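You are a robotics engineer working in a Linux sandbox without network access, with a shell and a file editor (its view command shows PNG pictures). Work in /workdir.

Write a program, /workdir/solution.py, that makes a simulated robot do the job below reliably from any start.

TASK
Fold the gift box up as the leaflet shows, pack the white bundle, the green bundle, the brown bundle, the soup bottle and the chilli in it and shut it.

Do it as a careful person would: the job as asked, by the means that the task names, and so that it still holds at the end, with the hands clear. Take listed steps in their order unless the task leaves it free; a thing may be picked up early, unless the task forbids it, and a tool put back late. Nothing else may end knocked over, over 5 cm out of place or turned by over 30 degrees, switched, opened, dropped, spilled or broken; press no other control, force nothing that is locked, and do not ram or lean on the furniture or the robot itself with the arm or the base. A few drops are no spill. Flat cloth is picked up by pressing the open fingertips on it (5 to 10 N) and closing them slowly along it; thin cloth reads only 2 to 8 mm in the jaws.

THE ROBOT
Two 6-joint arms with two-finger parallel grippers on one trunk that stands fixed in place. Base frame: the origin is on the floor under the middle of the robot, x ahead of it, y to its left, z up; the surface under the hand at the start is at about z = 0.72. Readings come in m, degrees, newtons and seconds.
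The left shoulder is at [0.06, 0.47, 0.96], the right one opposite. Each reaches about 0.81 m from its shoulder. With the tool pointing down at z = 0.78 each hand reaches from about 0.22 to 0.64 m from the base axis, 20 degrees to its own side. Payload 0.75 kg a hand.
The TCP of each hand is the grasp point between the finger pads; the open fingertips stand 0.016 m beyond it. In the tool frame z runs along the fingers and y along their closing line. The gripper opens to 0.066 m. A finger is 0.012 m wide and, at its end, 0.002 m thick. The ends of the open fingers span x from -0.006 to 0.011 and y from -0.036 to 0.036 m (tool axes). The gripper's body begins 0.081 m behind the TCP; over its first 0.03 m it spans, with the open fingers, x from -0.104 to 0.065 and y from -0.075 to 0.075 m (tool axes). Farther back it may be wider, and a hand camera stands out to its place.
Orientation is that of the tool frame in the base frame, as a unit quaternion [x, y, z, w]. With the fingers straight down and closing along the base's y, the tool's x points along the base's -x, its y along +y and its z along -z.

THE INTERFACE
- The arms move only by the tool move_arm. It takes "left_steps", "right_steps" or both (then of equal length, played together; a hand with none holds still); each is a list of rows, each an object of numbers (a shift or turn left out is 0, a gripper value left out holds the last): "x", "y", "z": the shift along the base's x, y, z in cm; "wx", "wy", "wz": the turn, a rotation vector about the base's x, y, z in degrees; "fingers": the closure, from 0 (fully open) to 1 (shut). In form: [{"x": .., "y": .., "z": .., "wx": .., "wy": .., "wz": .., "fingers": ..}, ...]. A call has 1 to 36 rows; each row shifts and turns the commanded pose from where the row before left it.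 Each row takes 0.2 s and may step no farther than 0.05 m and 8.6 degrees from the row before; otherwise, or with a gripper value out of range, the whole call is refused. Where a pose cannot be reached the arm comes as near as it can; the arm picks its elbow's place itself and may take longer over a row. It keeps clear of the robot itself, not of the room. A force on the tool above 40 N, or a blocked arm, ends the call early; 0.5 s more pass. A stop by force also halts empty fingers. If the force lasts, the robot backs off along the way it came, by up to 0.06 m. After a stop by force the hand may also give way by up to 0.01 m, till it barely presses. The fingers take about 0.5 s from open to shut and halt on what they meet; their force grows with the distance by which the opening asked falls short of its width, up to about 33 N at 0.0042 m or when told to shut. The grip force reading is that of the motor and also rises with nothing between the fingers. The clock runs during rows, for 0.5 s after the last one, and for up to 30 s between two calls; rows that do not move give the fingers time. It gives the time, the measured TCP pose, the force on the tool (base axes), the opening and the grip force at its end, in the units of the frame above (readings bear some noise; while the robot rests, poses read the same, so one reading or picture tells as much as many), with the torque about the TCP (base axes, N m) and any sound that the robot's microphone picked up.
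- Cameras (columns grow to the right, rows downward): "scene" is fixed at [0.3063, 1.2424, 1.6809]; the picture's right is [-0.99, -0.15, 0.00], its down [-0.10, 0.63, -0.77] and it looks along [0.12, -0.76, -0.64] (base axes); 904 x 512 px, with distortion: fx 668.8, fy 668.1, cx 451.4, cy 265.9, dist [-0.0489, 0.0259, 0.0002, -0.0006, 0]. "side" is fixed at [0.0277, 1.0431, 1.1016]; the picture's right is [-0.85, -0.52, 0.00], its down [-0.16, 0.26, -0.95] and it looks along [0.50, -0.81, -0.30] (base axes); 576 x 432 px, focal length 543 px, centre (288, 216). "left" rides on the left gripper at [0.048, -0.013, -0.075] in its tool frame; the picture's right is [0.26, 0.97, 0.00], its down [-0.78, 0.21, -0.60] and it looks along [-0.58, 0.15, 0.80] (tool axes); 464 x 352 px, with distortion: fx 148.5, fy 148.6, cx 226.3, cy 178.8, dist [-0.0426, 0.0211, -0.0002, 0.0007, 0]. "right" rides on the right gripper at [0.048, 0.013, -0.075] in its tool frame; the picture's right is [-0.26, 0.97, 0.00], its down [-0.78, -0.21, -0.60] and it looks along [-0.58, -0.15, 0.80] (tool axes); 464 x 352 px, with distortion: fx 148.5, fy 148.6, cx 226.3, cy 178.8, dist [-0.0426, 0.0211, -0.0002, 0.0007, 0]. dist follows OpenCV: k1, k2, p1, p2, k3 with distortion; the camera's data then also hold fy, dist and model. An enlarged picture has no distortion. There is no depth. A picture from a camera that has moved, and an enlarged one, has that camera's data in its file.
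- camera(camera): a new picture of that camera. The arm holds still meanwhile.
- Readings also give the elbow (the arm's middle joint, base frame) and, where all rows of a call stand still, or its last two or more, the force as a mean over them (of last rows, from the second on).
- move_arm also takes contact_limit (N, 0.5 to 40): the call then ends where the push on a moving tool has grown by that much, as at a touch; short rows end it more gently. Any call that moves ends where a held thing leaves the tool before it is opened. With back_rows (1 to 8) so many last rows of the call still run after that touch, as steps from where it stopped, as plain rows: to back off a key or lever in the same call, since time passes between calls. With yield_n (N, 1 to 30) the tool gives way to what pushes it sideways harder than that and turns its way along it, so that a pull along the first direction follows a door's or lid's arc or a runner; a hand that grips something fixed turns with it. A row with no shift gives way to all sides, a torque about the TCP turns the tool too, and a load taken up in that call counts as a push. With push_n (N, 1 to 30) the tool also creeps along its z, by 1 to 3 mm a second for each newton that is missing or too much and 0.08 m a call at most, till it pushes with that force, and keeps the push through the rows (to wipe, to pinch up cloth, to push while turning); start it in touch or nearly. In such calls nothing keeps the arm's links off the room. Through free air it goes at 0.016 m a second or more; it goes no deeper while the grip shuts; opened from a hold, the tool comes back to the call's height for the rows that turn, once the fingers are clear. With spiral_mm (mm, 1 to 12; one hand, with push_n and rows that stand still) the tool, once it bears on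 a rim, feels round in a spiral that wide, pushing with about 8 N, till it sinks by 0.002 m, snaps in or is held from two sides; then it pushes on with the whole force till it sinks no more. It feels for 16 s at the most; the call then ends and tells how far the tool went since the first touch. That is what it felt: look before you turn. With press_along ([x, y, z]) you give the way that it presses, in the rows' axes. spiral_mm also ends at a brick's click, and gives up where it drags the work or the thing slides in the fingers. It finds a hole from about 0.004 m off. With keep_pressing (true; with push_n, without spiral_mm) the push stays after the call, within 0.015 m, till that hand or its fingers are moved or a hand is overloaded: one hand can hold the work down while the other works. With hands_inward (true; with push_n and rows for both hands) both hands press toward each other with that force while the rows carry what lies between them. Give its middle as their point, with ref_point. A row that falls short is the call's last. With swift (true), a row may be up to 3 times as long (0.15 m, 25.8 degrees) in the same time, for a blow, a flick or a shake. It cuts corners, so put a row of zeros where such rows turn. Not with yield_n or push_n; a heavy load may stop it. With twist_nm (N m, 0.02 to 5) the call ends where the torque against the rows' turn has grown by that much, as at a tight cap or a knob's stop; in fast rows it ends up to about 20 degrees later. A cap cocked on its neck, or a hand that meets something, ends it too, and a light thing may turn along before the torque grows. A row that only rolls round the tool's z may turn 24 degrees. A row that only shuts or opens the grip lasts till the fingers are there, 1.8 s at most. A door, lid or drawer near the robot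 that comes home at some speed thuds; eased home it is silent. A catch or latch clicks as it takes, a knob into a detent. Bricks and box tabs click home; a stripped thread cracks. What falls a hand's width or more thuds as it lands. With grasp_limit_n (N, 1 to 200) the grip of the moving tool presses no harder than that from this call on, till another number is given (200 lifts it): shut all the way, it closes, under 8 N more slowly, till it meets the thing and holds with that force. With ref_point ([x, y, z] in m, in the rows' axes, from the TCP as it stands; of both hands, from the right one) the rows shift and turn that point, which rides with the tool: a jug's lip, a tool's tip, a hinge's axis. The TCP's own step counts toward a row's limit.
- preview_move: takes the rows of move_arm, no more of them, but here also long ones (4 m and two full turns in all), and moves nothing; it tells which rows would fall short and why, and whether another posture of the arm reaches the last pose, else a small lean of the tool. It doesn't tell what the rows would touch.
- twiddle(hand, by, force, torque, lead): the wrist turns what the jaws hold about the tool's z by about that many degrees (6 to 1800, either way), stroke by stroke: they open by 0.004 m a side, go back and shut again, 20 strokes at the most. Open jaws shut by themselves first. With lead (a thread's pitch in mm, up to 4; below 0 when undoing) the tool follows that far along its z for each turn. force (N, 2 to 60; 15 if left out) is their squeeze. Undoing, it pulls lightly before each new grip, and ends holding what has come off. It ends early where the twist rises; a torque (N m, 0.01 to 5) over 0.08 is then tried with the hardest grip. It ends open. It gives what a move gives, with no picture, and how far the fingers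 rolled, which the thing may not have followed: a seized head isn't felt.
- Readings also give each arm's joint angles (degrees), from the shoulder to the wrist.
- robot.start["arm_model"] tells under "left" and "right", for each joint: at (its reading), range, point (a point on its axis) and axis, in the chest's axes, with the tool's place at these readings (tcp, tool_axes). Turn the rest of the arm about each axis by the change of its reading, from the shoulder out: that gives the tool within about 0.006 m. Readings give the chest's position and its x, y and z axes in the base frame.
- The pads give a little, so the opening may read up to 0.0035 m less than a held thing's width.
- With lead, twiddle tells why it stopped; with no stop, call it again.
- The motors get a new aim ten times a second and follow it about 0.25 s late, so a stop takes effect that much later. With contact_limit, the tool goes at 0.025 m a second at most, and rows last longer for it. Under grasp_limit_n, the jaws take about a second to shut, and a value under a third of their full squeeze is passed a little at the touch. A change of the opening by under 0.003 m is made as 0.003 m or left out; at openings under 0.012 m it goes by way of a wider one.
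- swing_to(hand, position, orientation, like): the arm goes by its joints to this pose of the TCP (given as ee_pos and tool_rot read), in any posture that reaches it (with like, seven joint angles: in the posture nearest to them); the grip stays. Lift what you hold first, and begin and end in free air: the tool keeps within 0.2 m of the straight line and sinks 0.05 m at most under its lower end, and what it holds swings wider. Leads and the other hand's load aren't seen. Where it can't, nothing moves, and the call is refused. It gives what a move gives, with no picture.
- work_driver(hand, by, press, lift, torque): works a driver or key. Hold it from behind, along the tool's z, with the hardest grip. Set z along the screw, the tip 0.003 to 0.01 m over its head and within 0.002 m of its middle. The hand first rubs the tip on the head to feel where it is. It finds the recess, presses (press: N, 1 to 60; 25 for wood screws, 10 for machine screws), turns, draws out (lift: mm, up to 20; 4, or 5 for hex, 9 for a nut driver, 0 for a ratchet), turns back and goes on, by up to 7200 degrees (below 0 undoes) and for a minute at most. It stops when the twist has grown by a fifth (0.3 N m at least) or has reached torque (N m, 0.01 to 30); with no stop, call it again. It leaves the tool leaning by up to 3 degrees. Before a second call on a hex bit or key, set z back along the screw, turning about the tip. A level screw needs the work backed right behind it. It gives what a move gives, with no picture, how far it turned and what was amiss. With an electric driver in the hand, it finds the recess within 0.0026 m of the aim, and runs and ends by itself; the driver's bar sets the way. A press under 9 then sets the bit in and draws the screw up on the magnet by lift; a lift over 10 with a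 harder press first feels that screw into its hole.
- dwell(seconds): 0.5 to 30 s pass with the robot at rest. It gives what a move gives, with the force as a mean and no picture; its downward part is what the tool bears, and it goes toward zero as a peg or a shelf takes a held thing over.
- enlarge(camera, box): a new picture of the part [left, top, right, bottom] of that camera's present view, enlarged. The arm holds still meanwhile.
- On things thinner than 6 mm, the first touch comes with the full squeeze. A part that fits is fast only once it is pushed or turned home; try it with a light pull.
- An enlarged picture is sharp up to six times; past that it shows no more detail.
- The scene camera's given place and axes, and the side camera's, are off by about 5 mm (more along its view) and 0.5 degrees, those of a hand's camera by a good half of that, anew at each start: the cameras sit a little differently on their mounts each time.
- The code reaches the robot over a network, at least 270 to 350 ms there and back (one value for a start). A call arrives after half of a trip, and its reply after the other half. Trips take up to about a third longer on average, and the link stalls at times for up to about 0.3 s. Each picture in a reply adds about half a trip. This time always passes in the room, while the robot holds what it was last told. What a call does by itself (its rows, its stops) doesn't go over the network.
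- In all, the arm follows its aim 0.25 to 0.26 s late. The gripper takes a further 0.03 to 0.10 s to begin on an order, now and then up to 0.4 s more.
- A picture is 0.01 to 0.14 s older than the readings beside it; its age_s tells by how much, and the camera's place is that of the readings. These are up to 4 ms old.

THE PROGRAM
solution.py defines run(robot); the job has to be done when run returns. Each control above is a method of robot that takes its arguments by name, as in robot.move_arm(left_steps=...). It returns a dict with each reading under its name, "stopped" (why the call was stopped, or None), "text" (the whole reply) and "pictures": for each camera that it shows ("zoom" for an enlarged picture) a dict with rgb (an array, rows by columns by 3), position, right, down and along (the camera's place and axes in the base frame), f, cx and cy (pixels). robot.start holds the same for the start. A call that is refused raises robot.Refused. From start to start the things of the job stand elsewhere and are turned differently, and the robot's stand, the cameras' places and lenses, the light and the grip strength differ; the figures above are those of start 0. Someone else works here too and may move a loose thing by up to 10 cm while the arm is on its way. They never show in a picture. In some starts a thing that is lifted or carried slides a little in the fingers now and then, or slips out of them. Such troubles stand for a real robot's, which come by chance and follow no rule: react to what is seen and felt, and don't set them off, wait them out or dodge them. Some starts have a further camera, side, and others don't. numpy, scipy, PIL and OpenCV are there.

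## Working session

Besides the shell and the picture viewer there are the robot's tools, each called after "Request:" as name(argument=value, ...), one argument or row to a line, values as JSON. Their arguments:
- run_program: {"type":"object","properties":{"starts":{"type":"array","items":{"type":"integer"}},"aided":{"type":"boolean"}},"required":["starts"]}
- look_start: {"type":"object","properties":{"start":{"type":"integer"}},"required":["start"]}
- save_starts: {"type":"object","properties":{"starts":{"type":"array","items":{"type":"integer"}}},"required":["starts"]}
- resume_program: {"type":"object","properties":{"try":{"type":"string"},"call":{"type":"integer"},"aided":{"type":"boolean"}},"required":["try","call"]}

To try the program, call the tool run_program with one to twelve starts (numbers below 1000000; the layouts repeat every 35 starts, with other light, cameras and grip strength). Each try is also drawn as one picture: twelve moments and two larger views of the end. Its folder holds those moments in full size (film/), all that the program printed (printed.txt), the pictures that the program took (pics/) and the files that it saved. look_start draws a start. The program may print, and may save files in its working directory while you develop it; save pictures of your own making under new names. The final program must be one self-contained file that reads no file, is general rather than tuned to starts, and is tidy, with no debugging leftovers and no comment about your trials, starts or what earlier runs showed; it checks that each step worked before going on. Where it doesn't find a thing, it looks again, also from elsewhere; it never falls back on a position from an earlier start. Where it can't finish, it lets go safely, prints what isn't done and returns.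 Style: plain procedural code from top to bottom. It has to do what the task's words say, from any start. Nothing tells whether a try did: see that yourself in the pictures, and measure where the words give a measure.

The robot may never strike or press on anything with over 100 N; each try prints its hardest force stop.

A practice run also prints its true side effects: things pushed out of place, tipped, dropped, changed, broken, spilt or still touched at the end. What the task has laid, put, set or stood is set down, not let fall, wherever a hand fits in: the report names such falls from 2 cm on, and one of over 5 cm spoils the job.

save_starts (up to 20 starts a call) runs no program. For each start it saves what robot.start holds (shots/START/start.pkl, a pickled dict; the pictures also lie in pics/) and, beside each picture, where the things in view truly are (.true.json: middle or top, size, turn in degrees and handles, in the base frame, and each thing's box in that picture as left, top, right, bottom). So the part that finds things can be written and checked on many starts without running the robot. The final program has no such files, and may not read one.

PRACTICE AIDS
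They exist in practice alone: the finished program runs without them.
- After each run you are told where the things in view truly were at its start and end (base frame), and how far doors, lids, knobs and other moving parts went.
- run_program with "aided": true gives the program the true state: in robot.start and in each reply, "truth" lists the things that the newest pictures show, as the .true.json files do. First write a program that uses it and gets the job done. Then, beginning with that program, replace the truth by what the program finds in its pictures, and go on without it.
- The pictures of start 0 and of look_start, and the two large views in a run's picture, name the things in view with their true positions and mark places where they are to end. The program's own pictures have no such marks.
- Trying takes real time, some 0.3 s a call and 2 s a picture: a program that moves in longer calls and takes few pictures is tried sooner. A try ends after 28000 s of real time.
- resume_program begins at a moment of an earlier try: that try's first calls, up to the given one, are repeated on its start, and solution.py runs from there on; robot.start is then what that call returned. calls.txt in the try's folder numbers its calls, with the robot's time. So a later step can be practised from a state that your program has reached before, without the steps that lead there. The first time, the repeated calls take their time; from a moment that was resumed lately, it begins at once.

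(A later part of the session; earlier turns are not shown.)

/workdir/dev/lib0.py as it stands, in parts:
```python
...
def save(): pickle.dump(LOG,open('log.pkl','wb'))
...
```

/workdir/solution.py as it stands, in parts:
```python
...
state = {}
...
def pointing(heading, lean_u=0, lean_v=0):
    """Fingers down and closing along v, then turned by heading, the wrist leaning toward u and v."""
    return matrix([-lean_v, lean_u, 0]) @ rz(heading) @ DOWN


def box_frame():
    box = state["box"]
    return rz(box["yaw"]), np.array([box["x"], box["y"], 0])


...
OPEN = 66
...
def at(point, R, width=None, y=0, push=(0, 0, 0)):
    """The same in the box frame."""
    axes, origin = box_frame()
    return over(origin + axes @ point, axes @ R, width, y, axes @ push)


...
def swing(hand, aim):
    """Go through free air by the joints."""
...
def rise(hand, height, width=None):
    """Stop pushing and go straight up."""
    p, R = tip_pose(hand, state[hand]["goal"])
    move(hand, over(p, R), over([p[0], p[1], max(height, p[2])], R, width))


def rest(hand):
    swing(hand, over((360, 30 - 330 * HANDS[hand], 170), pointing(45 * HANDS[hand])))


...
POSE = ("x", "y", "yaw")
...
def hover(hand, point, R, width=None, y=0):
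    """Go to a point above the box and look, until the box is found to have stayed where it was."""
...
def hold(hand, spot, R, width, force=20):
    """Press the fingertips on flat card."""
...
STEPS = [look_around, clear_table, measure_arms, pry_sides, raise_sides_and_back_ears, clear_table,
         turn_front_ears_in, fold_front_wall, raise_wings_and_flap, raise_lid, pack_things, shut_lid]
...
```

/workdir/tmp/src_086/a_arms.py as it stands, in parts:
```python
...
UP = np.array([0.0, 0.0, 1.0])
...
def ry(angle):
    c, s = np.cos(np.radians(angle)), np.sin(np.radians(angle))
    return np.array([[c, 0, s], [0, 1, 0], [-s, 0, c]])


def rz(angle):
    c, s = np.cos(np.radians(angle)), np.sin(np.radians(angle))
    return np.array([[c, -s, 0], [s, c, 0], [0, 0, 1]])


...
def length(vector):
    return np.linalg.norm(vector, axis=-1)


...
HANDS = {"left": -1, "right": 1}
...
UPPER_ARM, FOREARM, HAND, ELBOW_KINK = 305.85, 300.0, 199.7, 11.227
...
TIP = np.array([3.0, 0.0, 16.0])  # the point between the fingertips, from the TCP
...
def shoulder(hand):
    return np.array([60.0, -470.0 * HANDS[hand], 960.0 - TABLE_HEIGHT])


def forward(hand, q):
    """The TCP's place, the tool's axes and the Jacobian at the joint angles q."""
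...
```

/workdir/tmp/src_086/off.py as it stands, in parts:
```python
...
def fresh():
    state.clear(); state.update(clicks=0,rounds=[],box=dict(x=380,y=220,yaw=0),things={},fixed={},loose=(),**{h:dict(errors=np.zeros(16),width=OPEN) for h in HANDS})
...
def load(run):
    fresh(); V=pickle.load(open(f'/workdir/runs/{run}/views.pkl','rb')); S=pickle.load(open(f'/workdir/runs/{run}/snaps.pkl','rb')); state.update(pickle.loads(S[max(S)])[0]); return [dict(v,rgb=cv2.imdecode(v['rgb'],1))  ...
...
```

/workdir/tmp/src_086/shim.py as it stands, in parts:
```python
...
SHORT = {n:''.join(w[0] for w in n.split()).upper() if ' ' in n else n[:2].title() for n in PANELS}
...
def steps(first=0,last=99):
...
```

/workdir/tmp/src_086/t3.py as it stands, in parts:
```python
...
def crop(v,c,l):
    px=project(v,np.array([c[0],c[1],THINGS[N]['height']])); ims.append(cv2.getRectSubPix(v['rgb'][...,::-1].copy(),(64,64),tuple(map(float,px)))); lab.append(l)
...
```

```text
start 7787: the program ran to its end; ended at 1886 s after 805 calls; force stops 0; side effects: none; picture: runs/089_start7787/film.png
truly, at the start (base frame, m): gift box middle [0.376, 0.231, 0.721], turned 26.0 degrees; white bundle middle [0.331, -0.019, 0.73], turned 8.0 degrees; gift box inside top [0.376, 0.233, 0.723], turned 26.0 degrees; green bundle middle [0.417, -0.127, 0.73], turned -3.0 degrees; brown bundle middle [0.39, -0.185, 0.73], turned 1.0 degrees; soup bottle middle [0.378, -0.313, 0.732], turned -53.0 degrees; chilli middle [0.548, -0.279, 0.733], turned 20.0 degrees; gift box front wall middle [0.423, 0.134, 0.721], turned to -0.0 degrees (shut 90.0, open 0.0); gift box wall top middle [0.436, 0.107, 0.721], turned to -0.0 degrees (shut 90.0, open 0.0); gift box inner wall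 middle [0.449, 0.08, 0.721], turned to -0.0 degrees (shut 90.0, open 0.0); gift box left front ear middle [0.308, 0.079, 0.721], turned to -0.0 degrees (shut 90.0, open 0.0); gift box left side middle [0.261, 0.176, 0.721], turned to 0.0 degrees (shut 90.0, open 0.0); gift box right front ear middle [0.538, 0.19, 0.721], turned to -0.0 degrees (shut 90.0, open 0.0); gift box right side middle [0.492, 0.287, 0.721], turned to 0.0 degrees (shut 90.0, open 0.0); gift box back wall middle [0.329, 0.329, 0.721], turned to -0.0 degrees (shut 90.0, open 0.0); gift box left back ear middle [0.214, 0.273, 0.721], turned to 0.0 degrees (shut 90.0, open 0.0)
truly, at the end (base frame, m): gift box middle [0.396, -0.059, 0.721], turned 0.0 degrees; white bundle middle [0.393, -0.108, 0.733], turned 179.0 degrees; gift box inside top [0.396, -0.057, 0.723], turned 0.0 degrees; green bundle middle [0.399, -0.083, 0.734], turned 0.0 degrees; brown bundle middle [0.393, -0.055, 0.734], turned 178.0 degrees; soup bottle middle [0.427, -0.01, 0.735], turned 179.0 degrees; chilli middle [0.344, -0.007, 0.736], turned 80.0 degrees; gift box wall top middle [0.396, -0.137, 0.775], turned to 85.6 degrees (shut 90.0, open 0.0); gift box front wall middle [0.396, -0.14, 0.748], turned to 89.5 degrees (shut 90.0, open 0.0); gift box left front ear middle [0.323, -0.137, 0.748], turned to 89.6 degrees (shut 90.0, open 0.0); gift box lid flap middle [0.396, -0.129, 0.755], turned to 88.1 degrees (shut 90.0, open 0.0); gift box inner wall middle [0.396, -0.133, 0.749], turned to 93.6 degrees (shut 90.0, open 0.0); gift box right front ear middle [0.468, -0.137, 0.748], turned to 89.6 degrees (shut 90.0, open 0.0); gift box lid middle [0.396, -0.051, 0.776], turned to 91.6 degrees (shut 90.0, open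 0.0); gift box left lid wing middle [0.3, -0.055, 0.755], turned to 93.0 degrees (shut 90.0, open 0.0); gift box left side middle [0.294, -0.058, 0.748], turned to 89.5 degrees (shut 90.0, open 0.0)
truly, parts that move: gift box front wall turns from 90 (shut) to 0 (open) degrees: -0 at the start, -0.1 to 90.5 on the way, 89.5 at the end; gift box wall top turns from 90 (shut) to 0 (open) degrees: -0 at the start, -0.6 to 96.9 on the way, 85.6 at the end; gift box inner wall turns from 90 (shut) to 0 (open) degrees: -0 at the start, -0 to 110.3 on the way, 93.6 at the end; gift box left front ear turns from 90 (shut) to 0 (open) degrees: -0 at the start, -60.8 to 156.8 on the way, 89.6 at the end; gift box left side turns from 90 (shut) to 0 (open) degrees: 0 at the start, 0 to 155.4 on the way, 89.5 at the end; gift box right front ear turns from 90 (shut) to 0 (open) degrees: -0 at the start, -77.8 to 152.3 on the way, 89.6 at the end; gift box right side turns from 90 (shut) to 0 (open) degrees: 0 at the start, 0 to 160.7 on the way, 89.5 at the end; gift box back wall turns from 90 (shut) to 0 (open) degrees: -0 at the start, -1.3 to 90.5 on the way, 87.6 at the end
The box is folded, packed and shut.

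start 9119: the program ran to its end; ended at 2174 s after 958 calls; force stops 0; side effects: none; picture: runs/089_start9119/film.png
truly, at the start (base frame, m): gift box middle [0.35, 0.23, 0.721], turned 16.0 degrees; white bundle middle [0.394, -0.033, 0.73], turned 17.0 degrees; gift box inside top [0.35, 0.232, 0.723], turned 16.0 degrees; green bundle middle [0.362, -0.106, 0.73], turned -4.0 degrees; brown bundle middle [0.402, -0.234, 0.73], turned 57.0 degrees; soup bottle middle [0.586, 0.027, 0.732], turned -14.0 degrees; chilli middle [0.52, -0.135, 0.733], turned 33.0 degrees; gift box front wall middle [0.38, 0.126, 0.721], turned to -0.0 degrees (shut 90.0, open 0.0); gift box wall top middle [0.388, 0.097, 0.721], turned to -0.0 degrees (shut 90.0, open 0.0); gift box left front ear middle [0.257, 0.092, 0.721], turned to -0.0 degrees (shut 90.0, open 0.0); gift box inner wall middle [0.396, 0.069, 0.721], turned to -0.0 degrees (shut 90.0, open 0.0); gift box left side middle [0.227, 0.195, 0.721], turned to 0.0 degrees (shut 90.0, open 0.0); gift box right front ear middle [0.503, 0.162, 0.721], turned to -0.0 degrees (shut 90.0, open 0.0); gift box right side middle [0.473, 0.266, 0.721], turned to 0.0 degrees (shut 90.0, open 0.0); gift box back wall middle [0.32, 0.334, 0.721], turned to -0.0 degrees (shut 90.0, open 0.0); gift box left back ear middle [0.198, 0.299, 0.721], turned to 0.0 degrees (shut 90.0, open 0.0)
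truly, at the end (base frame, m): gift box middle [0.399, -0.069, 0.721], turned 0.0 degrees; white bundle middle [0.398, -0.115, 0.733], turned 180.0 degrees; gift box inside top [0.399, -0.068, 0.723], turned 0.0 degrees; green bundle middle [0.396, -0.086, 0.733], turned 0.0 degrees; brown bundle middle [0.398, -0.057, 0.733], turned 179.0 degrees; soup bottle middle [0.426, -0.02, 0.735], turned 0.0 degrees; chilli middle [0.344, -0.014, 0.736], turned -117.0 degrees; gift box wall top middle [0.399, -0.148, 0.775], turned to 85.8 degrees (shut 90.0, open 0.0); gift box front wall middle [0.399, -0.151, 0.748], turned to 89.5 degrees (shut 90.0, open 0.0); gift box left front ear middle [0.327, -0.148, 0.748], turned to 89.6 degrees (shut 90.0, open 0.0); gift box inner wall middle [0.399, -0.144, 0.749], turned to 93.4 degrees (shut 90.0, open 0.0); gift box lid flap middle [0.399, -0.14, 0.752], turned to 87.1 degrees (shut 90.0, open 0.0); gift box right front ear middle [0.472, -0.148, 0.748], turned to 89.6 degrees (shut 90.0, open 0.0); gift box lid middle [0.399, -0.062, 0.774], turned to 92.7 degrees (shut 90.0, open 0.0); gift box left lid wing middle [0.303, -0.066, 0.754], turned to 93.4 degrees (shut 90.0, open 0.0); gift box left side middle [0.297, -0.07, 0.748], turned to 89.5 degrees (shut 90.0, open 0.0)
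truly, parts that move: gift box front wall turns from 90 (shut) to 0 (open) degrees: -0 at the start, -0.1 to 90.5 on the way, 89.5 at the end; gift box wall top turns from 90 (shut) to 0 (open) degrees: -0 at the start, -0.1 to 97.6 on the way, 85.8 at the end; gift box left front ear turns from 90 (shut) to 0 (open) degrees: -0 at the start, -65.4 to 155.5 on the way, 89.6 at the end; gift box inner wall turns from 90 (shut) to 0 (open) degrees: -0 at the start, -0 to 109.5 on the way, 93.4 at the end; gift box left side turns from 90 (shut) to 0 (open) degrees: 0 at the start, 0 to 156.8 on the way, 89.5 at the end; gift box right front ear turns from 90 (shut) to 0 (open) degrees: -0 at the start, -77.2 to 154.3 on the way, 89.6 at the end; gift box right side turns from 90 (shut) to 0 (open) degrees: 0 at the start, 0 to 160.5 on the way, 89.5 at the end; gift box back wall turns from 90 (shut) to 0 (open) degrees: -0 at the start, -1.1 to 90.5 on the way, 87.6 at the end
The box is folded, packed and shut.

start 10530: the program ran to its end; ended at 1286 s after 517 calls; force stops 0; side effects: gift box is still touched; picture: runs/089_start10530/film.png
truly, at the start (base frame, m): gift box middle [0.344, 0.232, 0.721], turned -7.0 degrees; white bundle middle [0.494, -0.122, 0.73], turned -1.0 degrees; gift box inside top [0.344, 0.234, 0.723], turned -7.0 degrees; green bundle middle [0.324, -0.028, 0.73], turned -11.0 degrees; brown bundle middle [0.228, -0.24, 0.73], turned -76.0 degrees; soup bottle middle [0.453, -0.254, 0.732], turned 150.0 degrees; chilli middle [0.573, -0.056, 0.733], turned 136.0 degrees; gift box front wall middle [0.33, 0.125, 0.721], turned to -0.0 degrees (shut 90.0, open 0.0); gift box wall top middle [0.326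, 0.095, 0.721], turned to -0.0 degrees (shut 90.0, open 0.0); gift box right front ear middle [0.457, 0.11, 0.721], turned to -0.0 degrees (shut 90.0, open 0.0); gift box right side middle [0.471, 0.216, 0.721], turned to 0.0 degrees (shut 90.0, open 0.0); gift box inner wall middle [0.322, 0.066, 0.721], turned to -0.0 degrees (shut 90.0, open 0.0); gift box back wall middle [0.357, 0.34, 0.721], turned to -0.0 degrees (shut 90.0, open 0.0); gift box left front ear middle [0.203, 0.142, 0.721], turned to -0.0 degrees (shut 90.0, open 0.0); gift box left side middle [0.216, 0.249, 0.721], turned to 0.0 degrees (shut 90.0, open 0.0); gift box right back ear middle [0.484, 0.323, 0.721], turned to 0.0 degrees (shut 90.0, open 0.0)
truly, at the end (base frame, m): gift box middle [0.392, -0.025, 0.721], turned -1.0 degrees; white bundle middle [0.493, -0.548, 0.73], turned -90.0 degrees; gift box inside top [0.392, -0.024, 0.723], turned -1.0 degrees; green bundle middle [0.435, -0.55, 0.73], turned -90.0 degrees; brown bundle middle [0.314, -0.549, 0.73], turned -90.0 degrees; soup bottle middle [0.374, -0.553, 0.732], turned 90.0 degrees; chilli middle [0.373, -0.462, 0.733], turned -164.0 degrees; gift box back wall middle [0.394, 0.083, 0.721], turned to 0.0 degrees (shut 90.0, open 0.0); gift box left back ear middle [0.318, 0.057, 0.751], turned to 84.2 degrees (shut 90.0, open 0.0); gift box right back ear middle [0.467, 0.056, 0.749], turned to 81.7 degrees (shut 90.0, open 0.0); gift box left side middle [0.287, -0.023, 0.748], turned to 82.8 degrees (shut 90.0, open 0.0); gift box right side middle [0.494, -0.027, 0.748], turned to 88.6 degrees (shut 90.0, open 0.0); gift box left front ear middle [0.314, -0.108, 0.751], turned to 79.0 degrees (shut 90.0, open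 0.0); gift box right front ear middle [0.464, -0.109, 0.749], turned to 81.6 degrees (shut 90.0, open 0.0); gift box front wall middle [0.39, -0.133, 0.722], turned to 0.0 degrees (shut 90.0, open 0.0); gift box wall top middle [0.39, -0.163, 0.722], turned to -0.0 degrees (shut 90.0, open 0.0)
truly, parts that move: gift box front wall turns from 90 (shut) to 0 (open) degrees: -0 at the start, -0 to 1 on the way, 0 at the end; gift box wall top turns from 90 (shut) to 0 (open) degrees: -0 at the start, -0 to -0 on the way, -0 at the end; gift box right front ear turns from 90 (shut) to 0 (open) degrees: -0 at the start, -77 to 152.1 on the way, 81.6 at the end; gift box right side turns from 90 (shut) to 0 (open) degrees: 0 at the start, 0 to 160.5 on the way, 88.6 at the end; gift box inner wall turns from 90 (shut) to 0 (open) degrees: -0 at the start, -0 to -0 on the way, -0 at the end; gift box back wall turns from 90 (shut) to 0 (open) degrees: -0 at the start, -0.8 to 0.1 on the way, 0 at the end; gift box left front ear turns from 90 (shut) to 0 (open) degrees: -0 at the start, -61.8 to 133.3 on the way, 79 at the end; gift box left side turns from 90 (shut) to 0 (open) degrees: 0 at the start, 0 to 155.7 on the way, 82.8 at the end
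Trouble: the right arm was stopped on its way.
The left hand could not be taken away: the left arm was stopped on its way.
The right hand could not be taken away: the right arm was stopped on its way.
Trouble: the left arm was stopped on its way.
The left hand could not be taken away: the left arm was stopped on its way.
The right hand could not be taken away: the right arm was stopped on its way.
Trouble: the left arm was stopped on its way.
The left hand could not be taken away: the left arm was stopped on its way.
Not done: turn front ears in, fold front wall, raise wings and flap, raise lid, pack things, shut lid
```

```bash
cd /workdir; for r in 3265 10530; do tail -60 runs/089_start$r/calls.txt | awk '{printf "%s %s %s | ", $1,$2,substr($4,1,1)}'; echo; echo; done; python3 -c "
from PIL import Image
o=Image.new('RGB',(1280,800))
for i,r in enumerate((3265,10530)):
    o.paste(Image.open(f'runs/089_start{r}/film.png').convert('RGB').crop((0,600,1280,1000)),(0,400*i))
o.save('tmp/f089.png')"; grep -h " ! " runs/*/out.txt | grep -v "left the tool\|click\|passed its limit" | sed 's/^[0-9]* //; s/[0-9.-]\+/N/g' | sort | uniq -c | sort -rn | head -12 | cut -c1-330
```

```text
540 1305.4 m | 541 1306.7 d | 542 1307.1 c | 543 1308.9 m | 544 1310.4 m | 545 1312.3 m | 546 1313.7 m | 547 1319.6 m | 548 1321.4 m | 549 1327.3 m | 550 1329.7 m | 551 1332.0 m | 552 1333.3 d | 553 1333.7 c | 554 1335.8 m | 555 1337.9 m | 556 1339.3 m | 557 1343.2 m | 558 1344.5 d | 559 1344.9 c | 560 1348.4 m | 561 1350.8 m | 562 1352.7 m | 563 1357.0 m | 564 1362.7 m | 565 1365.3 m | 566 1368.3 m | 567 1369.5 m | 568 1371.6 m | 569 1372.9 m | 570 1374.7 m | 571 1378.5 d | 572 1380.5 m | 573 1384.3 d | 574 1385.8 m | 575 1389.6 d | 576 1391.6 m | 577 1395.5 d | 578 1396.9 m | 579 1399.2 m | 580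 1404.0 m | 581 1405.4 d | 582 1405.7 c | 583 1407.0 m | 584 1408.3 m | 585 1409.4 m | 586 1410.4 m | 587 1411.5 m | 588 1412.5 m | 589 1413.8 m | 590 1414.9 m | 591 1416.4 m | 592 1417.5 m | 593 1418.5 m | 594 1419.6 m | 595 1420.9 m | 596 1421.9 m | 597 1423.4 m | 598 1424.5 m | 599 1425.5 m | 

458 1163.4 m | 459 1164.8 d | 460 1165.2 c | 461 1167.3 m | 462 1169.5 m | 463 1170.8 m | 464 1172.1 m | 465 1173.5 d | 466 1173.9 c | 467 1176.0 m | 468 1177.9 m | 469 1179.5 m | 470 1181.0 m | 471 1182.5 m | 472 1184.1 m | 473 1185.6 m | 474 1187.8 m | 475 1189.9 m | 476 1195.0 m | 477 1201.7 m | 478 1203.0 d | 479 1203.4 c | 480 1204.9 m | 481 1206.3 d | 482 1206.7 c | 483 1209.0 m | 484 1210.9 m | 485 1212.4 m | 486 1218.8 m | 487 1220.1 d | 488 1220.5 c | 489 1223.2 m | 490 1226.0 m | 491 1232.1 m | 492 1236.2 m | 493 1237.6 m | 494 1239.5 m | 495 1246.0 m | 496 1247.4 d | 497 1247.7 c | 498 1250.3 m | 499 1253.2 m | 500 1258.8 m | 501 1260.1 m | 502 1261.5 m | 503 1262.6 m | 504 1263.6 m | 505 1264.8 m | 506 1266.1 m | 507 1267.4 m | 508 1269.0 m | 509 1270.1 m | 510 1271.2 m | 511 1272.6 m | 512 1273.8 m | 513 1275.3 m | 514 1276.6 m | 515 1278.3 m | 516 1280.5 m | 517 1285.4 m | 

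      7 ! ["left hand out of reach, approached as far as the arm can: row N (row N: the arm would meet the robot's body; short by N m and N degrees)"]
      2 ! ["right hand out of reach, approached as far as the arm can: row N (row N: the arm would meet the robot's body; short by N m and N degrees)"]
      2   ! ['stops so far: N, the hardest at N N']
      2   ! ["left hand out of reach, approached as far as the arm can: row N (row N: the arm would meet the robot's body; short by N m and N degrees)"]
      1 ! ['left hand out of reach, approached as far as the arm can: row N (row N: the arm would meet the other arm; short by N m and N degrees)']
      1   ! ['left hand out of reach, approached as far as the arm can: row N (row N: the arm would meet the other arm; short by N m and N degrees)']
      1   ! ["left hand out of reach, approached as far as the arm can: row N (row N: the arm can't take that pose from this posture; short by N m and N degrees)"]
```

View /workdir/tmp/f089.png

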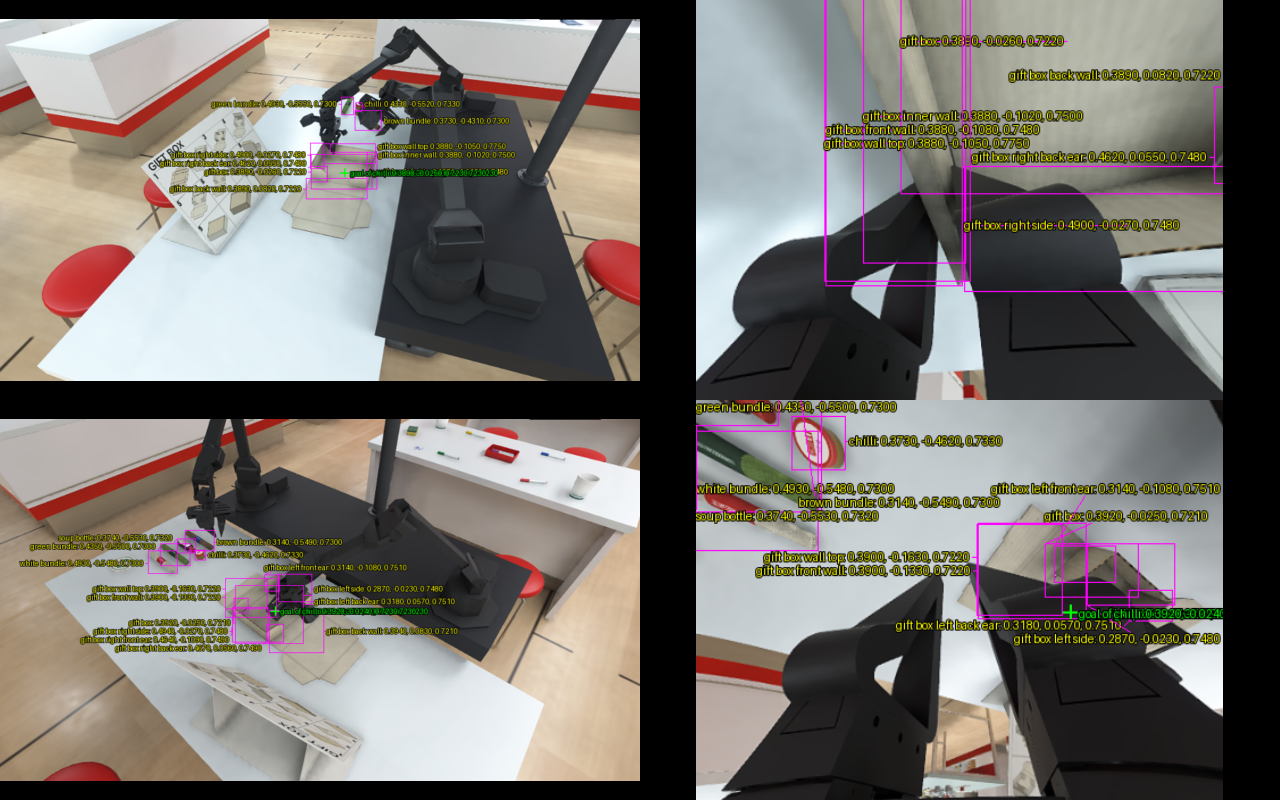

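```bash
cd /workdir/src; cat marg.py; cat mk; grep -H "other arm" ../runs/*/out.txt ../runs/*/printed.txt 2>/dev/null | cut -c1-220 | head -5; sed -n 1,10p e_fold.py; cat > x_in.py <<'E'
def main():
    D['tries']=1
    steps(0,8)
E
./mk x_in.py
```

```text
exec(open('/workdir/src/off.py').read()); fresh()
REC=pickle.load(open('/workdir/tmp/rec.pkl','rb')); G={}
a=np.radians(68.5+ELBOW_KINK)
def room(w):
    r=length(w[:2]); e=UPPER_ARM*np.array([np.sin(a),np.cos(a)])
    far=np.sqrt(603**2-w[2]**2)
    if w[2]<605*np.cos(a): far=min(far,e[0]+np.sqrt(FOREARM**2-(w[2]-e[1])**2))
    return far-r
for st,n,h,p,R0 in REC:
    A=rz(st[2]); P=A@p+[st[0],st[1],0]; R=A@R0; w=P-R@TIP-HAND*R[:,2]-shoulder(h); q=inverse(h,P-R@TIP,R); H=HULL@R.T+P
    G.setdefault((st,n,h),[]).append((room(w),q[4],175-abs(q[5]),126-q[4],H[H[:,2]<170,0].min(initial=999),-H[:,0].max(),H[:,2].min()))
    if len(sys.argv)>1 and sys.argv[1] in n and h[0]==sys.argv[2]: print(n,p.round(),q.round(),round(room(w)))
print('room q5 q6lim q5lim xmin xmax zmin')
for k,v in G.items():
    m=np.min(v,0); bad=m<[25,25,12,8,195,-590,25]
    if bad.any(): print(k[1],k[2][0],' '.join(('*%d' if b else '%d')%abs(x) for x,b in zip(m,bad)))
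#!/bin/bash
cd /workdir/src; cat [a-e]_*.py ${1:+shim.py} "$@" > ../solution.py; python3 -m py_compile ../solution.py; date
../runs/034_start9/out.txt:   ! ['left hand out of reach, approached as far as the arm can: row 5 (row 5: the arm would meet the other arm; short by 0.045 m and 2.0 degrees)']
../runs/053_start10/out.txt:497 ! ['left hand out of reach, approached as far as the arm can: row 5 (row 5: the arm would meet the other arm; short by 0.016 m and 0.0 degrees)']
# ------------------------------------------------------------------------------------------ folding

# Where the box lies for each part of the work, so that both arms reach what they have to:
# x, y, yaw and how far the yaw may be off. A standoff is added to x once an arm has come too near the trunk.
SIDES_STATION = (398, 85, 5, 2.5)
PRYING_STATION = (405, 145, 5, 9)
FRONT_STATION = (385, -25, 0, 2)
LID_STATION = (402, -62, 0, 2.5)


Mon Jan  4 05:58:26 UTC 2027
```

Request:
run_program(
  starts=[3265,10530],
  aided=true,
)

```text
start 3265: the program ran to its end; ended at 1456 s after 614 calls; force stops 0; side effects: none; picture: runs/090_start3265/film.png
truly, at the start (base frame, m): gift box middle [0.427, 0.309, 0.721], turned 25.0 degrees; white bundle middle [0.28, -0.221, 0.73], turned 15.0 degrees; gift box inside top [0.426, 0.31, 0.723], turned 25.0 degrees; green bundle middle [0.405, 0.035, 0.73], turned 3.0 degrees; brown bundle middle [0.552, 0.058, 0.73], turned -78.0 degrees; soup bottle middle [0.384, -0.113, 0.732], turned -160.0 degrees; chilli middle [0.536, -0.145, 0.733], turned 108.0 degrees; gift box left side middle [0.311, 0.254, 0.721], turned to 0.0 degrees (shut 90.0, open 0.0); gift box left front ear middle [0.357, 0.157, 0.721], turned to -0.0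 degrees (shut 90.0, open 0.0); gift box front wall middle [0.473, 0.211, 0.721], turned to -0.0 degrees (shut 90.0, open 0.0); gift box wall top middle [0.486, 0.184, 0.721], turned to -0.0 degrees (shut 90.0, open 0.0); gift box inner wall middle [0.498, 0.157, 0.721], turned to -0.0 degrees (shut 90.0, open 0.0); gift box left back ear middle [0.265, 0.351, 0.721], turned to 0.0 degrees (shut 90.0, open 0.0); gift box back wall middle [0.381, 0.406, 0.721], turned to -0.0 degrees (shut 90.0, open 0.0); gift box right side middle [0.543, 0.363, 0.721], turned to 0.0 degrees (shut 90.0, open 0.0); gift box right front ear middle [0.588, 0.266, 0.721], turned to -0.0 degrees (shut 90.0, open 0.0)
truly, at the end (base frame, m): gift box middle [0.383, -0.027, 0.722], turned 0.0 degrees; white bundle middle [0.316, -0.557, 0.73], turned 90.0 degrees; gift box inside top [0.383, -0.025, 0.723], turned 0.0 degrees; green bundle middle [0.493, -0.553, 0.73], turned 90.0 degrees; brown bundle middle [0.371, -0.432, 0.73], turned -46.0 degrees; soup bottle middle [0.373, -0.549, 0.732], turned -90.0 degrees; chilli middle [0.432, -0.55, 0.733], turned -162.0 degrees; gift box wall top middle [0.383, -0.105, 0.775], turned to 84.7 degrees (shut 90.0, open 0.0); gift box right front ear middle [0.455, -0.106, 0.748], turned to 89.6 degrees (shut 90.0, open 0.0); gift box left front ear middle [0.311, -0.105, 0.748], turned to 89.6 degrees (shut 90.0, open 0.0); gift box inner wall middle [0.383, -0.102, 0.749], turned to 94.5 degrees (shut 90.0, open 0.0); gift box front wall middle [0.383, -0.109, 0.748], turned to 89.5 degrees (shut 90.0, open 0.0); gift box right side middle [0.485, -0.027, 0.748], turned to 90.0 degrees (shut 90.0, open 0.0); gift box left side middle [0.282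, -0.027, 0.748], turned to 90.0 degrees (shut 90.0, open 0.0); gift box right back ear middle [0.456, 0.055, 0.748], turned to 82.9 degrees (shut 90.0, open 0.0); gift box left back ear middle [0.311, 0.055, 0.748], turned to 83.7 degrees (shut 90.0, open 0.0)
truly, parts that move: gift box left side turns from 90 (shut) to 0 (open) degrees: 0 at the start, 0 to 157.9 on the way, 90 at the end; gift box left front ear turns from 90 (shut) to 0 (open) degrees: -0 at the start, -69 to 155.9 on the way, 89.6 at the end; gift box front wall turns from 90 (shut) to 0 (open) degrees: -0 at the start, -0.1 to 90.5 on the way, 89.5 at the end; gift box wall top turns from 90 (shut) to 0 (open) degrees: -0 at the start, -0.2 to 97.4 on the way, 84.7 at the end; gift box inner wall turns from 90 (shut) to 0 (open) degrees: -0 at the start, -0 to 110.1 on the way, 94.5 at the end; gift box left back ear turns from 90 (shut) to 0 (open) degrees: 0 at the start, -69 to 156.9 on the way, 83.7 at the end; gift box back wall turns from 90 (shut) to 0 (open) degrees: -0 at the start, -0.7 to 0.5 on the way, -0.1 at the end; gift box right side turns from 90 (shut) to 0 (open) degrees: 0 at the start, 0 to 160.6 on the way, 90 at the end

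start 10530: the program ran to its end; ended at 1202 s after 469 calls; force stops 0; side effects: gift box is still touched; gift box left front ear is still touched; picture: runs/090_start10530/film.png
truly, at the start (base frame, m): gift box middle [0.344, 0.232, 0.721], turned -7.0 degrees; white bundle middle [0.494, -0.122, 0.73], turned -1.0 degrees; gift box inside top [0.344, 0.234, 0.723], turned -7.0 degrees; green bundle middle [0.324, -0.028, 0.73], turned -11.0 degrees; brown bundle middle [0.228, -0.24, 0.73], turned -76.0 degrees; soup bottle middle [0.453, -0.254, 0.732], turned 150.0 degrees; chilli middle [0.573, -0.056, 0.733], turned 136.0 degrees; gift box front wall middle [0.33, 0.125, 0.721], turned to -0.0 degrees (shut 90.0, open 0.0); gift box wall top middle [0.326, 0.095, 0.721], turned to -0.0 degrees (shut 90.0, open 0.0); gift box right front ear middle [0.457, 0.11, 0.721], turned to -0.0 degrees (shut 90.0, open 0.0); gift box right side middle [0.471, 0.216, 0.721], turned to 0.0 degrees (shut 90.0, open 0.0); gift box inner wall middle [0.322, 0.066, 0.721], turned to -0.0 degrees (shut 90.0, open 0.0); gift box back wall middle [0.357, 0.34, 0.721], turned to -0.0 degrees (shut 90.0, open 0.0); gift box left front ear middle [0.203, 0.142, 0.721], turned to -0.0 degrees (shut 90.0, open 0.0); gift box left side middle [0.216, 0.249, 0.721], turned to 0.0 degrees (shut 90.0, open 0.0); gift box right back ear middle [0.484, 0.323, 0.721], turned to 0.0 degrees (shut 90.0, open 0.0)
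truly, at the end (base frame, m): gift box middle [0.385, -0.02, 0.721], turned 0.0 degrees; white bundle middle [0.493, -0.549, 0.73], turned -91.0 degrees; gift box inside top [0.385, -0.019, 0.723], turned 0.0 degrees; green bundle middle [0.434, -0.551, 0.73], turned -90.0 degrees; brown bundle middle [0.312, -0.554, 0.73], turned -90.0 degrees; soup bottle middle [0.372, -0.551, 0.732], turned 90.0 degrees; chilli middle [0.37, -0.447, 0.733], turned -164.0 degrees; gift box left front ear middle [0.305, -0.078, 0.748], turned to 134.0 degrees (shut 90.0, open 0.0); gift box left side middle [0.284, -0.021, 0.748], turned to 89.9 degrees (shut 90.0, open 0.0); gift box back wall middle [0.385, 0.088, 0.722], turned to 0.0 degrees (shut 90.0, open 0.0); gift box left back ear middle [0.313, 0.061, 0.748], turned to 84.4 degrees (shut 90.0, open 0.0); gift box right back ear middle [0.459, 0.062, 0.749], turned to 82.5 degrees (shut 90.0, open 0.0); gift box front wall middle [0.386, -0.129, 0.722], turned to 0.0 degrees (shut 90.0, open 0.0); gift box right side middle [0.488, -0.02, 0.748], turned to 87.8 degrees (shut 90.0, open 0.0); gift box wall top middle [0.386, -0.158, 0.722], turned to -0.0 degrees (shut 90.0, open 0.0); gift box right front ear middle [0.459, -0.103, 0.749], turned to 81.1 degrees (shut 90.0, open 0.0)
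truly, parts that move: gift box front wall turns from 90 (shut) to 0 (open) degrees: -0 at the start, -0 to 0.7 on the way, 0 at the end; gift box wall top turns from 90 (shut) to 0 (open) degrees: -0 at the start, -0 to -0 on the way, -0 at the end; gift box right front ear turns from 90 (shut) to 0 (open) degrees: -0 at the start, -77.4 to 150.6 on the way, 81.1 at the end; gift box right side turns from 90 (shut) to 0 (open) degrees: 0 at the start, 0 to 160.6 on the way, 87.8 at the end; gift box inner wall turns from 90 (shut) to 0 (open) degrees: -0 at the start, -0 to -0 on the way, -0 at the end; gift box back wall turns from 90 (shut) to 0 (open) degrees: -0 at the start, -0.6 to -0 on the way, 0 at the end; gift box left front ear turns from 90 (shut) to 0 (open) degrees: -0 at the start, -62.8 to 134 on the way, 134 at the end; gift box left side turns from 90 (shut) to 0 (open) degrees: 0 at the start, 0 to 156 on the way, 89.9 at the end
Trouble: the right arm was stopped on its way.
The left hand could not be taken away: the left arm was stopped on its way.
The right hand could not be taken away: the right arm was stopped on its way.
```

```bash
cd /workdir; cp tmp/final_086.py solution.py; for r in runs/090_*; do echo $r; tail -22 $r/out.txt | cut -c1-230; done
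```

```text
runs/090_start10530
437 drag:7 L(6 263 3.7) e(-1 1 0) f(-3 -1 -15) w0.0 [386,-19,1,t0]
438 drag:8 L(5 263 3.7) e(-1 0 1) f(1 -1 -3) w0.0 
444 slide:6 see l 213/1.00 [-0.3  0.9 -0. ] 
447 hold:2 see l 206/1.00 [-0.2  0.1  0.1] 
449 hold:4 L(1 23 6.2) e(1 -2 3) f(0 0 -2) w40.3 
450 hold:5 L(1 23 6.0) e(0 0 1) f(1 -1 -22) w39.8 
453 twist_ear:12 see r 199/0.99 [-1.1  0.6 -0.2] 
455 twist_ear:14 R(108 -114 31.4) e(-1 0 -5) f(-1 -1 4) w2.0 [385,-19,1,t0] FS91 FFE-10
456 twist_ear:17 R(86 -48 32.1) e(-4 -3 -4) f(0 0 3) w3.5 [384,-20,0,t0] FS86 FFE151
457 twist_ear:19 R(66 -81 32.5) e(0 -1 -3) f(0 0 2) w1.9 FS88 FFE88
458 twist_ear:20 R(67 -81 38.9) e(1 -1 3) f(0 0 -2) w29.9 FFE81
462 twist_ear:12 see r 97/0.98 [0.9 0.6 0.1] 
464 twist_ear:14 R(-109 -114 36.5) e(1 0 0) f(0 0 0) w1.8 NS90 NFE-12
465 ! ['right hand out of reach, approached as far as the arm can: row 23 (row 23: the arm would meet the other arm; short by 0.003 m and 5.0 degrees)']
465 twist_ear:17 R(-76 -55 36.1) e(0 0 0) f(0 0 0) w1.8 NFE133
TROUBLE 465 Trouble('the right arm was stopped on its way') turn_front_ears_in:1299 twist_ear:1259 work:301 move:296 play:1660 play:265 
466 let_go:5 L(0 22 5.5) e(0 0 1) f(1 -2 -2) w39.9 NFE134
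467 let_go:6 L(-1 22 5.5) e(-2 -1 1) f(2 -3 -3) w53.0 [385,-20,0,t0]
468 ! ['left hand out of reach, approached as far as the arm can: row 1 (row 1: the arm would meet the other arm; short by 0.012 m and 0.0 degrees)']
469 ! ['right hand out of reach, approached as far as the arm can: row 1 (row 1: the arm would meet the other arm; short by 0.006 m and 1.0 degrees)']
469 let_go:5 R(-76 -55 36.0) e(0 0 0) f(0 0 0) w1.8 
FAIL 469 AssertionError() steps:1708 
runs/090_start3265
582 lift_fron:3 see r 144/0.99 [-2.7  0.1 -0.3] 
586 lift_fron:7 R(57 -82 91.6) e(-3 3 0) f(0 1 1) w0.0 [383,-25,0,t0] Fr79 To8 In25 FS87 FFE88 NS88
587 roll_inne:8 R(59 -64 41.9) e(-1 1 -1) f(-1 -1 -3) w49.4 Fr90 To63 In42 FS88 FFE90
588 roll_inne:9 R(61 -63 27.3) e(1 1 0) f(-1 -1 -3) w39.5 To91 In41 FS89 NS89
589 ! ['stopped in row 8 (right hand): the held thing left the tool; the commanded pose is now the measured one']
590 pinch_wal:6 R(62 -69 19.1) e(2 1 3) f(-1 -1 -3) w27.9 To97 In56 FS90 NS90
591 pinch_wal:8 R(59 -74 18.9) e(-1 5 1) f(0 -1 0) w22.6 [381,-27,-1,t0] Fr89 In63
592 pinch_wal:9 R(59 -75 19.0) e(-1 4 1) f(0 -1 0) w21.8 [381,-28,-1,t0] To95 In65
593 pinch_wal:12 R(58 -76 20.2) e(-2 3 1) f(0 -1 1) w21.3 [381,-29,-1,t0] To93 In69
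595 pinch_wal:12 R(60 -78 21.0) e(0 1 2) f(0 0 1) w15.1 [382,-28,0,t0] To76 In94
597 pinch_wal:12 R(61 -78 22.6) e(1 1 3) f(0 0 1) w14.4 [383,-28,0,t1] To75 In96
599 pinch_wal:12 R(61 -80 21.7) e(1 -1 3) f(0 0 2) w9.7 [383,-27,0,t0] Fr90 To70 In110
601 pinch_wal:14 R(62 -80 21.1) e(2 -1 2) f(-1 0 -1) w8.6 To80 In100
602 ! ['heard: click, click']
605 hold_wall:4 see l 258/0.99 [-0.7 -0.6 -0.3] 
607 hold_wall:6 L(-63 -80 59.5) e(5 -1 5) f(0 0 -6) w0.0 NFE90
608 hold_wall:8 L(-63 -79 58.1) e(0 1 0) f(0 0 -10) w0.0 
609 lock_fron:6 R(60 -78 21.1) e(2 -1 2) f(0 0 -1) w9.2 
610 lock_fron:7 L(-62 -78 57.7) e(1 1 1) f(0 -1 -21) w0.0 
611 lock_fron:8 R(59 -78 19.3) e(1 -1 0) f(0 0 -1) w13.3 To84 In95
613 lock_fron:14 R(59 -78 19.3) e(1 -1 0) f(0 0 -1) w30.2 To85 In94
DONE 614 t1456 {'x': 383, 'y': -27, 'yaw': 0, 'Fr': 90, 'To': 85, 'In': 94, 'FS': 90, 'FBE': 83, 'FFE': 90, 'NS': 90, 'NBE': 84, 'NFE': 90}
```

```bash
cd /workdir/src; cat dry.py | head -60; cat off.py; cat > x_rec2.py <<'E'
def main():
    global play0, slide, calibrate
    REC=[]; p0=play0
    def play0(hand,path,free):
        f=sys._getframe(1); names=[]
        while f.f_code.co_name!='main':
            if f.f_code.co_name not in('play','move','work','wrapped','swing','steps','press'): names.append(f.f_code.co_name[:12]+(':'+SHORT[f.f_locals['name']] if f.f_locals.get('name') in SHORT else ''))
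            f=f.f_back
        o='left' if hand=='right' else 'right'
        REC.append(dict(name=' '.join(names[::-1]),hand=hand,path=[(state[hand]['goal'],state[hand]['load'],state[hand]['width'])]+path,other=(state[o]['goal'],state[o]['load'],state[o]['width'])))
        p0(hand,path,free)
    def slide(st):
        state['station']=st; state['box'].update(zip(POSE,st)); A=box_frame()[0].T
        hold('left',(0,25),A@pointing(90,0,20),0); rise('left',120)
        spot=np.clip(2.5*st[2],-80,80),265
        swing("left", at((*spot, 120), pointing(-90)))
        hold('right',(0,-25),A@pointing(90,0,-np.interp(st[1],[50,145],[20,42])),0,7); hold('left',spot,pointing(-90),0,14); rise('left',120); rise('right',120); rest('right')
        hover('left',(0,25,120),A@pointing(90,0,20),OPEN)
    def calibrate(s): pass
    state['rounds']=[0]; rest('right'); rest('left')
    try:
        for s in STEPS[2:]:
            if s not in(pack_things,clear_table): s()
    finally: pickle.dump(REC,open('/workdir/tmp/rec2.pkl','wb'))
E
./mk x_rec2.py; P=TROUBLE python3 dry.py 0 | tail -5; cp ../tmp/final_086.py ../solution.py; ls -la ../tmp/rec2.pkl
```

```text
import sys,pickle,json,os,numpy as np
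os.chdir('/workdir/tmp')
for s in map(int,sys.argv[1:]):
    open('out.txt','w').close(); G={}; exec(compile(open('/workdir/solution.py').read(),'solution.py','exec'),G); S=G['state']
    class Dry:
        Refused=KeyError
        def __init__(z):
            z.start=pickle.load(open(f'/workdir/shots/{s}/start.pkl','rb')); z.pics=z.start.pop('pictures'); z.r=dict(z.start,text='t:',stopped=None)
            z.start['truth']=[t for c in z.pics for t in json.load(open(f'/workdir/shots/{s}/pics/000_{c}.true.json'))['things']]
        def move_arm(z,**k):
            for h in('left','right'):
                q=S[h]['goal']; z.r[h+'_ee_pos']=G['forward'](h,q)[0]/1000+[0,0,.72]; z.r[h+'_joint angles']=np.insert(q,2,0)
                for row in k.get(h+'_steps',[]):
                    if 'fingers' in row:
                        w=66*(1-row['fingers']); f=sys._getframe()
                        while f and w==0:
                            n=f.f_code.co_name; w={'twist_ear':2,'raise_lid':2,'roll_inner_wall':10}.get(n,0) or (n=='pry' and f.f_locals['depth']+2) or (n=='take' and f.f_locals['wide']); f=f.f_back
                        z.r[h+'_gripper_width']=w/1000
                    assert np.linalg.norm([row.get(a,0) for a in 'xyz'])<5 and np.linalg.norm([row.get('w'+a,0) for a in 'xyz'])<8.6,row
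            z.r['t']+=1+.2*max(len(k.get(h+'_steps',[])) for h in('left','right')); S['clicks']+=1
            return dict(z.r)
        def dwell(z,seconds): z.r['t']+=seconds; return dict(z.r)
        def camera(z,camera): return dict(pictures={camera:z.pics[camera]})
    def cal(stands):
        if not S['rounds']: S['rounds']=[0]; S['box']={k:v for k,v in G['true_box'](G['D']['truth']).items() if k in('x','y','yaw')}
        for h in stands:
            for st in stands[h]:
                if G['solve'](h,np.array(st[:3]),G['pointing'](*st[3:])) is None: print('bad stand',h,st)
            G['rest'](h)
    G['calibrate']=cal; G['lid_is_down0']=G['lid_is_down']; G['lid_is_down']=lambda:G['lid_is_down0']() or 1; G['D']['dry']=True; G['snap']=lambda:0; G['run'](Dry()); L=open('out.txt').read().split('\n')
    if os.environ.get('P'): print('\n'.join(l for l in L if os.environ['P'] in l))
    print(s,L[-2][:250])
import pickle,glob,json,time,sys,os
for f in sorted(glob.glob('/workdir/src/[a-e]_*.py')): exec(compile(open(f).read(),f,'exec'))
sys.path.insert(0,'/workdir/dev'); from mont import mont
np.set_printoptions(suppress=True,linewidth=200,precision=1)
def fresh():
    state.clear(); state.update(clicks=0,rounds=[],box=dict(x=380,y=220,yaw=0),things={},fixed={},loose=(),**{h:dict(errors=np.zeros(16),width=OPEN) for h in HANDS})
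def draw(view,box,k=2,im=None,col=(0,0,255)):
    if im is None: im=cv2.resize(view['rgb'][...,::-1],None,fx=k,fy=k,interpolation=cv2.INTER_CUBIC)
    for q in project(view,rims(box)[0]): cv2.circle(im,tuple(map(int,(q*k-.5)*16)),8,col,-1,cv2.LINE_AA,4)
    return im
def load(run):
    fresh(); V=pickle.load(open(f'/workdir/runs/{run}/views.pkl','rb')); S=pickle.load(open(f'/workdir/runs/{run}/snaps.pkl','rb')); state.update(pickle.loads(S[max(S)])[0]); return [dict(v,rgb=cv2.imdecode(v['rgb'],1)) if v['rgb'].ndim<3 else v for v in V]
exec(''.join(l for l in re.findall(r'(?ms)^(TRUE =.*?\n|SHORT =.*?\n|def true_box.*?return b\n)',open('/workdir/src/shim.py').read())))
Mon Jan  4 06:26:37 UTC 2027

0 DONE 465 t1083 {'x': 428, 'y': 296, 'yaw': -25, 'Fr': 0, 'To': 0, 'In': 0, 'Ba': 0, 'FS': 0, 'FBE': 0, 'FFE': 0, 'NS': 0, 'NFE': 0}
-rw-r--r-- 1 agent agent 514862 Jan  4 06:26 ../tmp/rec2.pkl
```

```bash
cd /workdir/src; cat > ../dev/caps.py <<'E'
CAP0=np.array([[0,-65,-113,0,65,-113,27],[50,0,-105,50,0,-115,28],[-100,0,-115,-20,0,-115,30],[0,0,-130,0,0,-216,42],[0,8,-5,0,15,-90,14]],float)
def caps(h,q,w,C=CAP0,rf=40):
    p,R,_=forward(h,q); t=p+R@TIP; M=R*[1,HANDS[h],1]
    A=np.r_[C[:-1,:3],[C[-1,:3]+[0,w/2,0]],[(C[-1,:3]+[0,w/2,0])*[1,-1,1]]]@M.T+t
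    B=np.r_[C[:-1,3:6],[C[-1,3:6]+[0,w/2,0]],[(C[-1,3:6]+[0,w/2,0])*[1,-1,1]]]@M.T+t
    wr=p-HAND*R[:,2]; el=shoulder(h)+rz(HANDS[h]*q[0])@ry(q[1]+ELBOW_KINK)@UP*UPPER_ARM
    return np.r_[A,[wr]],np.r_[B,[el]],np.r_[C[:,6],C[-1,6],rf]
def segd(A,B,C,E):
    u=(B-A)[...,:,None,:]; v=(E-C)[...,None,:,:]; w=A[...,:,None,:]-C[...,None,:,:]
    a=(u*u).sum(-1)+1e-9; b=(u*v).sum(-1); c=(v*v).sum(-1)+1e-9; d=(u*w).sum(-1); e=(v*w).sum(-1)
    s=np.clip((b*e-c*d)/(a*c-b*b+1e-9),0,1); t=np.clip((b*s+e)/c,0,1); s=np.clip((b*t-d)/a,0,1)
    return w+s[...,None]*u-t[...,None]*v
def gap(h,q,w,qo,wo,**k):
    o='left' if h=='right' else 'right'; A,B,r=caps(h,q,w,**k); C,E,s=caps(o,qo,wo,**k)
    V=segd(A,B,C,E); G=length(V)-r[:,None]-s; i=np.unravel_index(G.argmin(),G.shape)
    return G[i],V[i]/length(V[i]),i
E
cat > t12.py <<'E'
exec(open('/workdir/src/off.py').read()); fresh(); exec(open('/workdir/dev/caps.py').read())
REC=pickle.load(open('/workdir/tmp/rec2.pkl','rb')); G={}
for r in REC:
    for q,l,w in r['path']:
        g,n,i=gap(r['hand'],q,w,r['other'][0],r['other'][2])
        if g<70: G.setdefault((r['hand'],tuple(r['other'][0].round(0)//3)),[]).append(dict(g=g,i=i,q=q,w=w,name=r['name'],hand=r['hand'],other=r['other']))
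for k,v in G.items():
    N={}
    for x in v: N.setdefault(x['name'],[]).append(x)
    print(k[0],len(v),'; '.join('%s %d'%(' '.join(n.split()[-2:]),min(x['g'] for x in xs)) for n,xs in N.items()))
pickle.dump(list(G.values()),open('/workdir/tmp/segs.pkl','wb'))
E
python3 t12.py
```

```text
left 117 fold_up:NS push_over:NS 29; fold_up:FS hover 58; fold_up:FS push_over:FS 36; raise_sides_ twist_ear:FBE 40; twist_ear:FBE rise 55; raise_sides_ twist_ear:NBE 10
right 3 raise_sides_ rise 67; raise_sides_ rest 67
right 114 turn_front_e twist_ear:FFE 0; twist_ear:FFE rise 19; twist_ear:NFE hover 21; turn_front_e twist_ear:NFE -33; twist_ear:NFE rise 19
left 8 turn_front_e rise 14
right 25 pry:In hover 16; fold_front_w pry:In -3
left 20 hold hover 54; fold_front_w hold 50
right 35 lift_front_w hover 67; fold_front_w roll_inner_w 30; roll_inner_w pinch_walls 25
left 49 hold_wall_to rise 20; hold_wall_to hover 0; lock_front_w hold_wall_to 12; fold_front_w lock_front_w 29; lock_front_w rise 29
right 29 lock_front_w rise 16; raise_wings_ rest 16
left 137 fold_up:NW hover 43; fold_up:NW push_over:NW -1; fold_up:FW hover 37; fold_up:FW push_over:FW 30; fold_up:Fl push_over:Fl 28
right 5 raise_wings_:FW rise 33
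left 11 raise_wings_:FW rest 33
right 8 tuck_flap bend 56
left 4 tuck_flap lower_lid 56
left 4 tuck_flap lower_lid 55
right 3 tuck_flap bend 56
right 3 tuck_flap bend 55
left 2 tuck_flap lower_lid 54
right 3 tuck_flap bend 54
left 4 tuck_flap lower_lid 53
right 3 tuck_flap bend 54
right 3 tuck_flap bend 53
left 2 tuck_flap lower_lid 53
right 6 shut_lid tuck_flap 53
```

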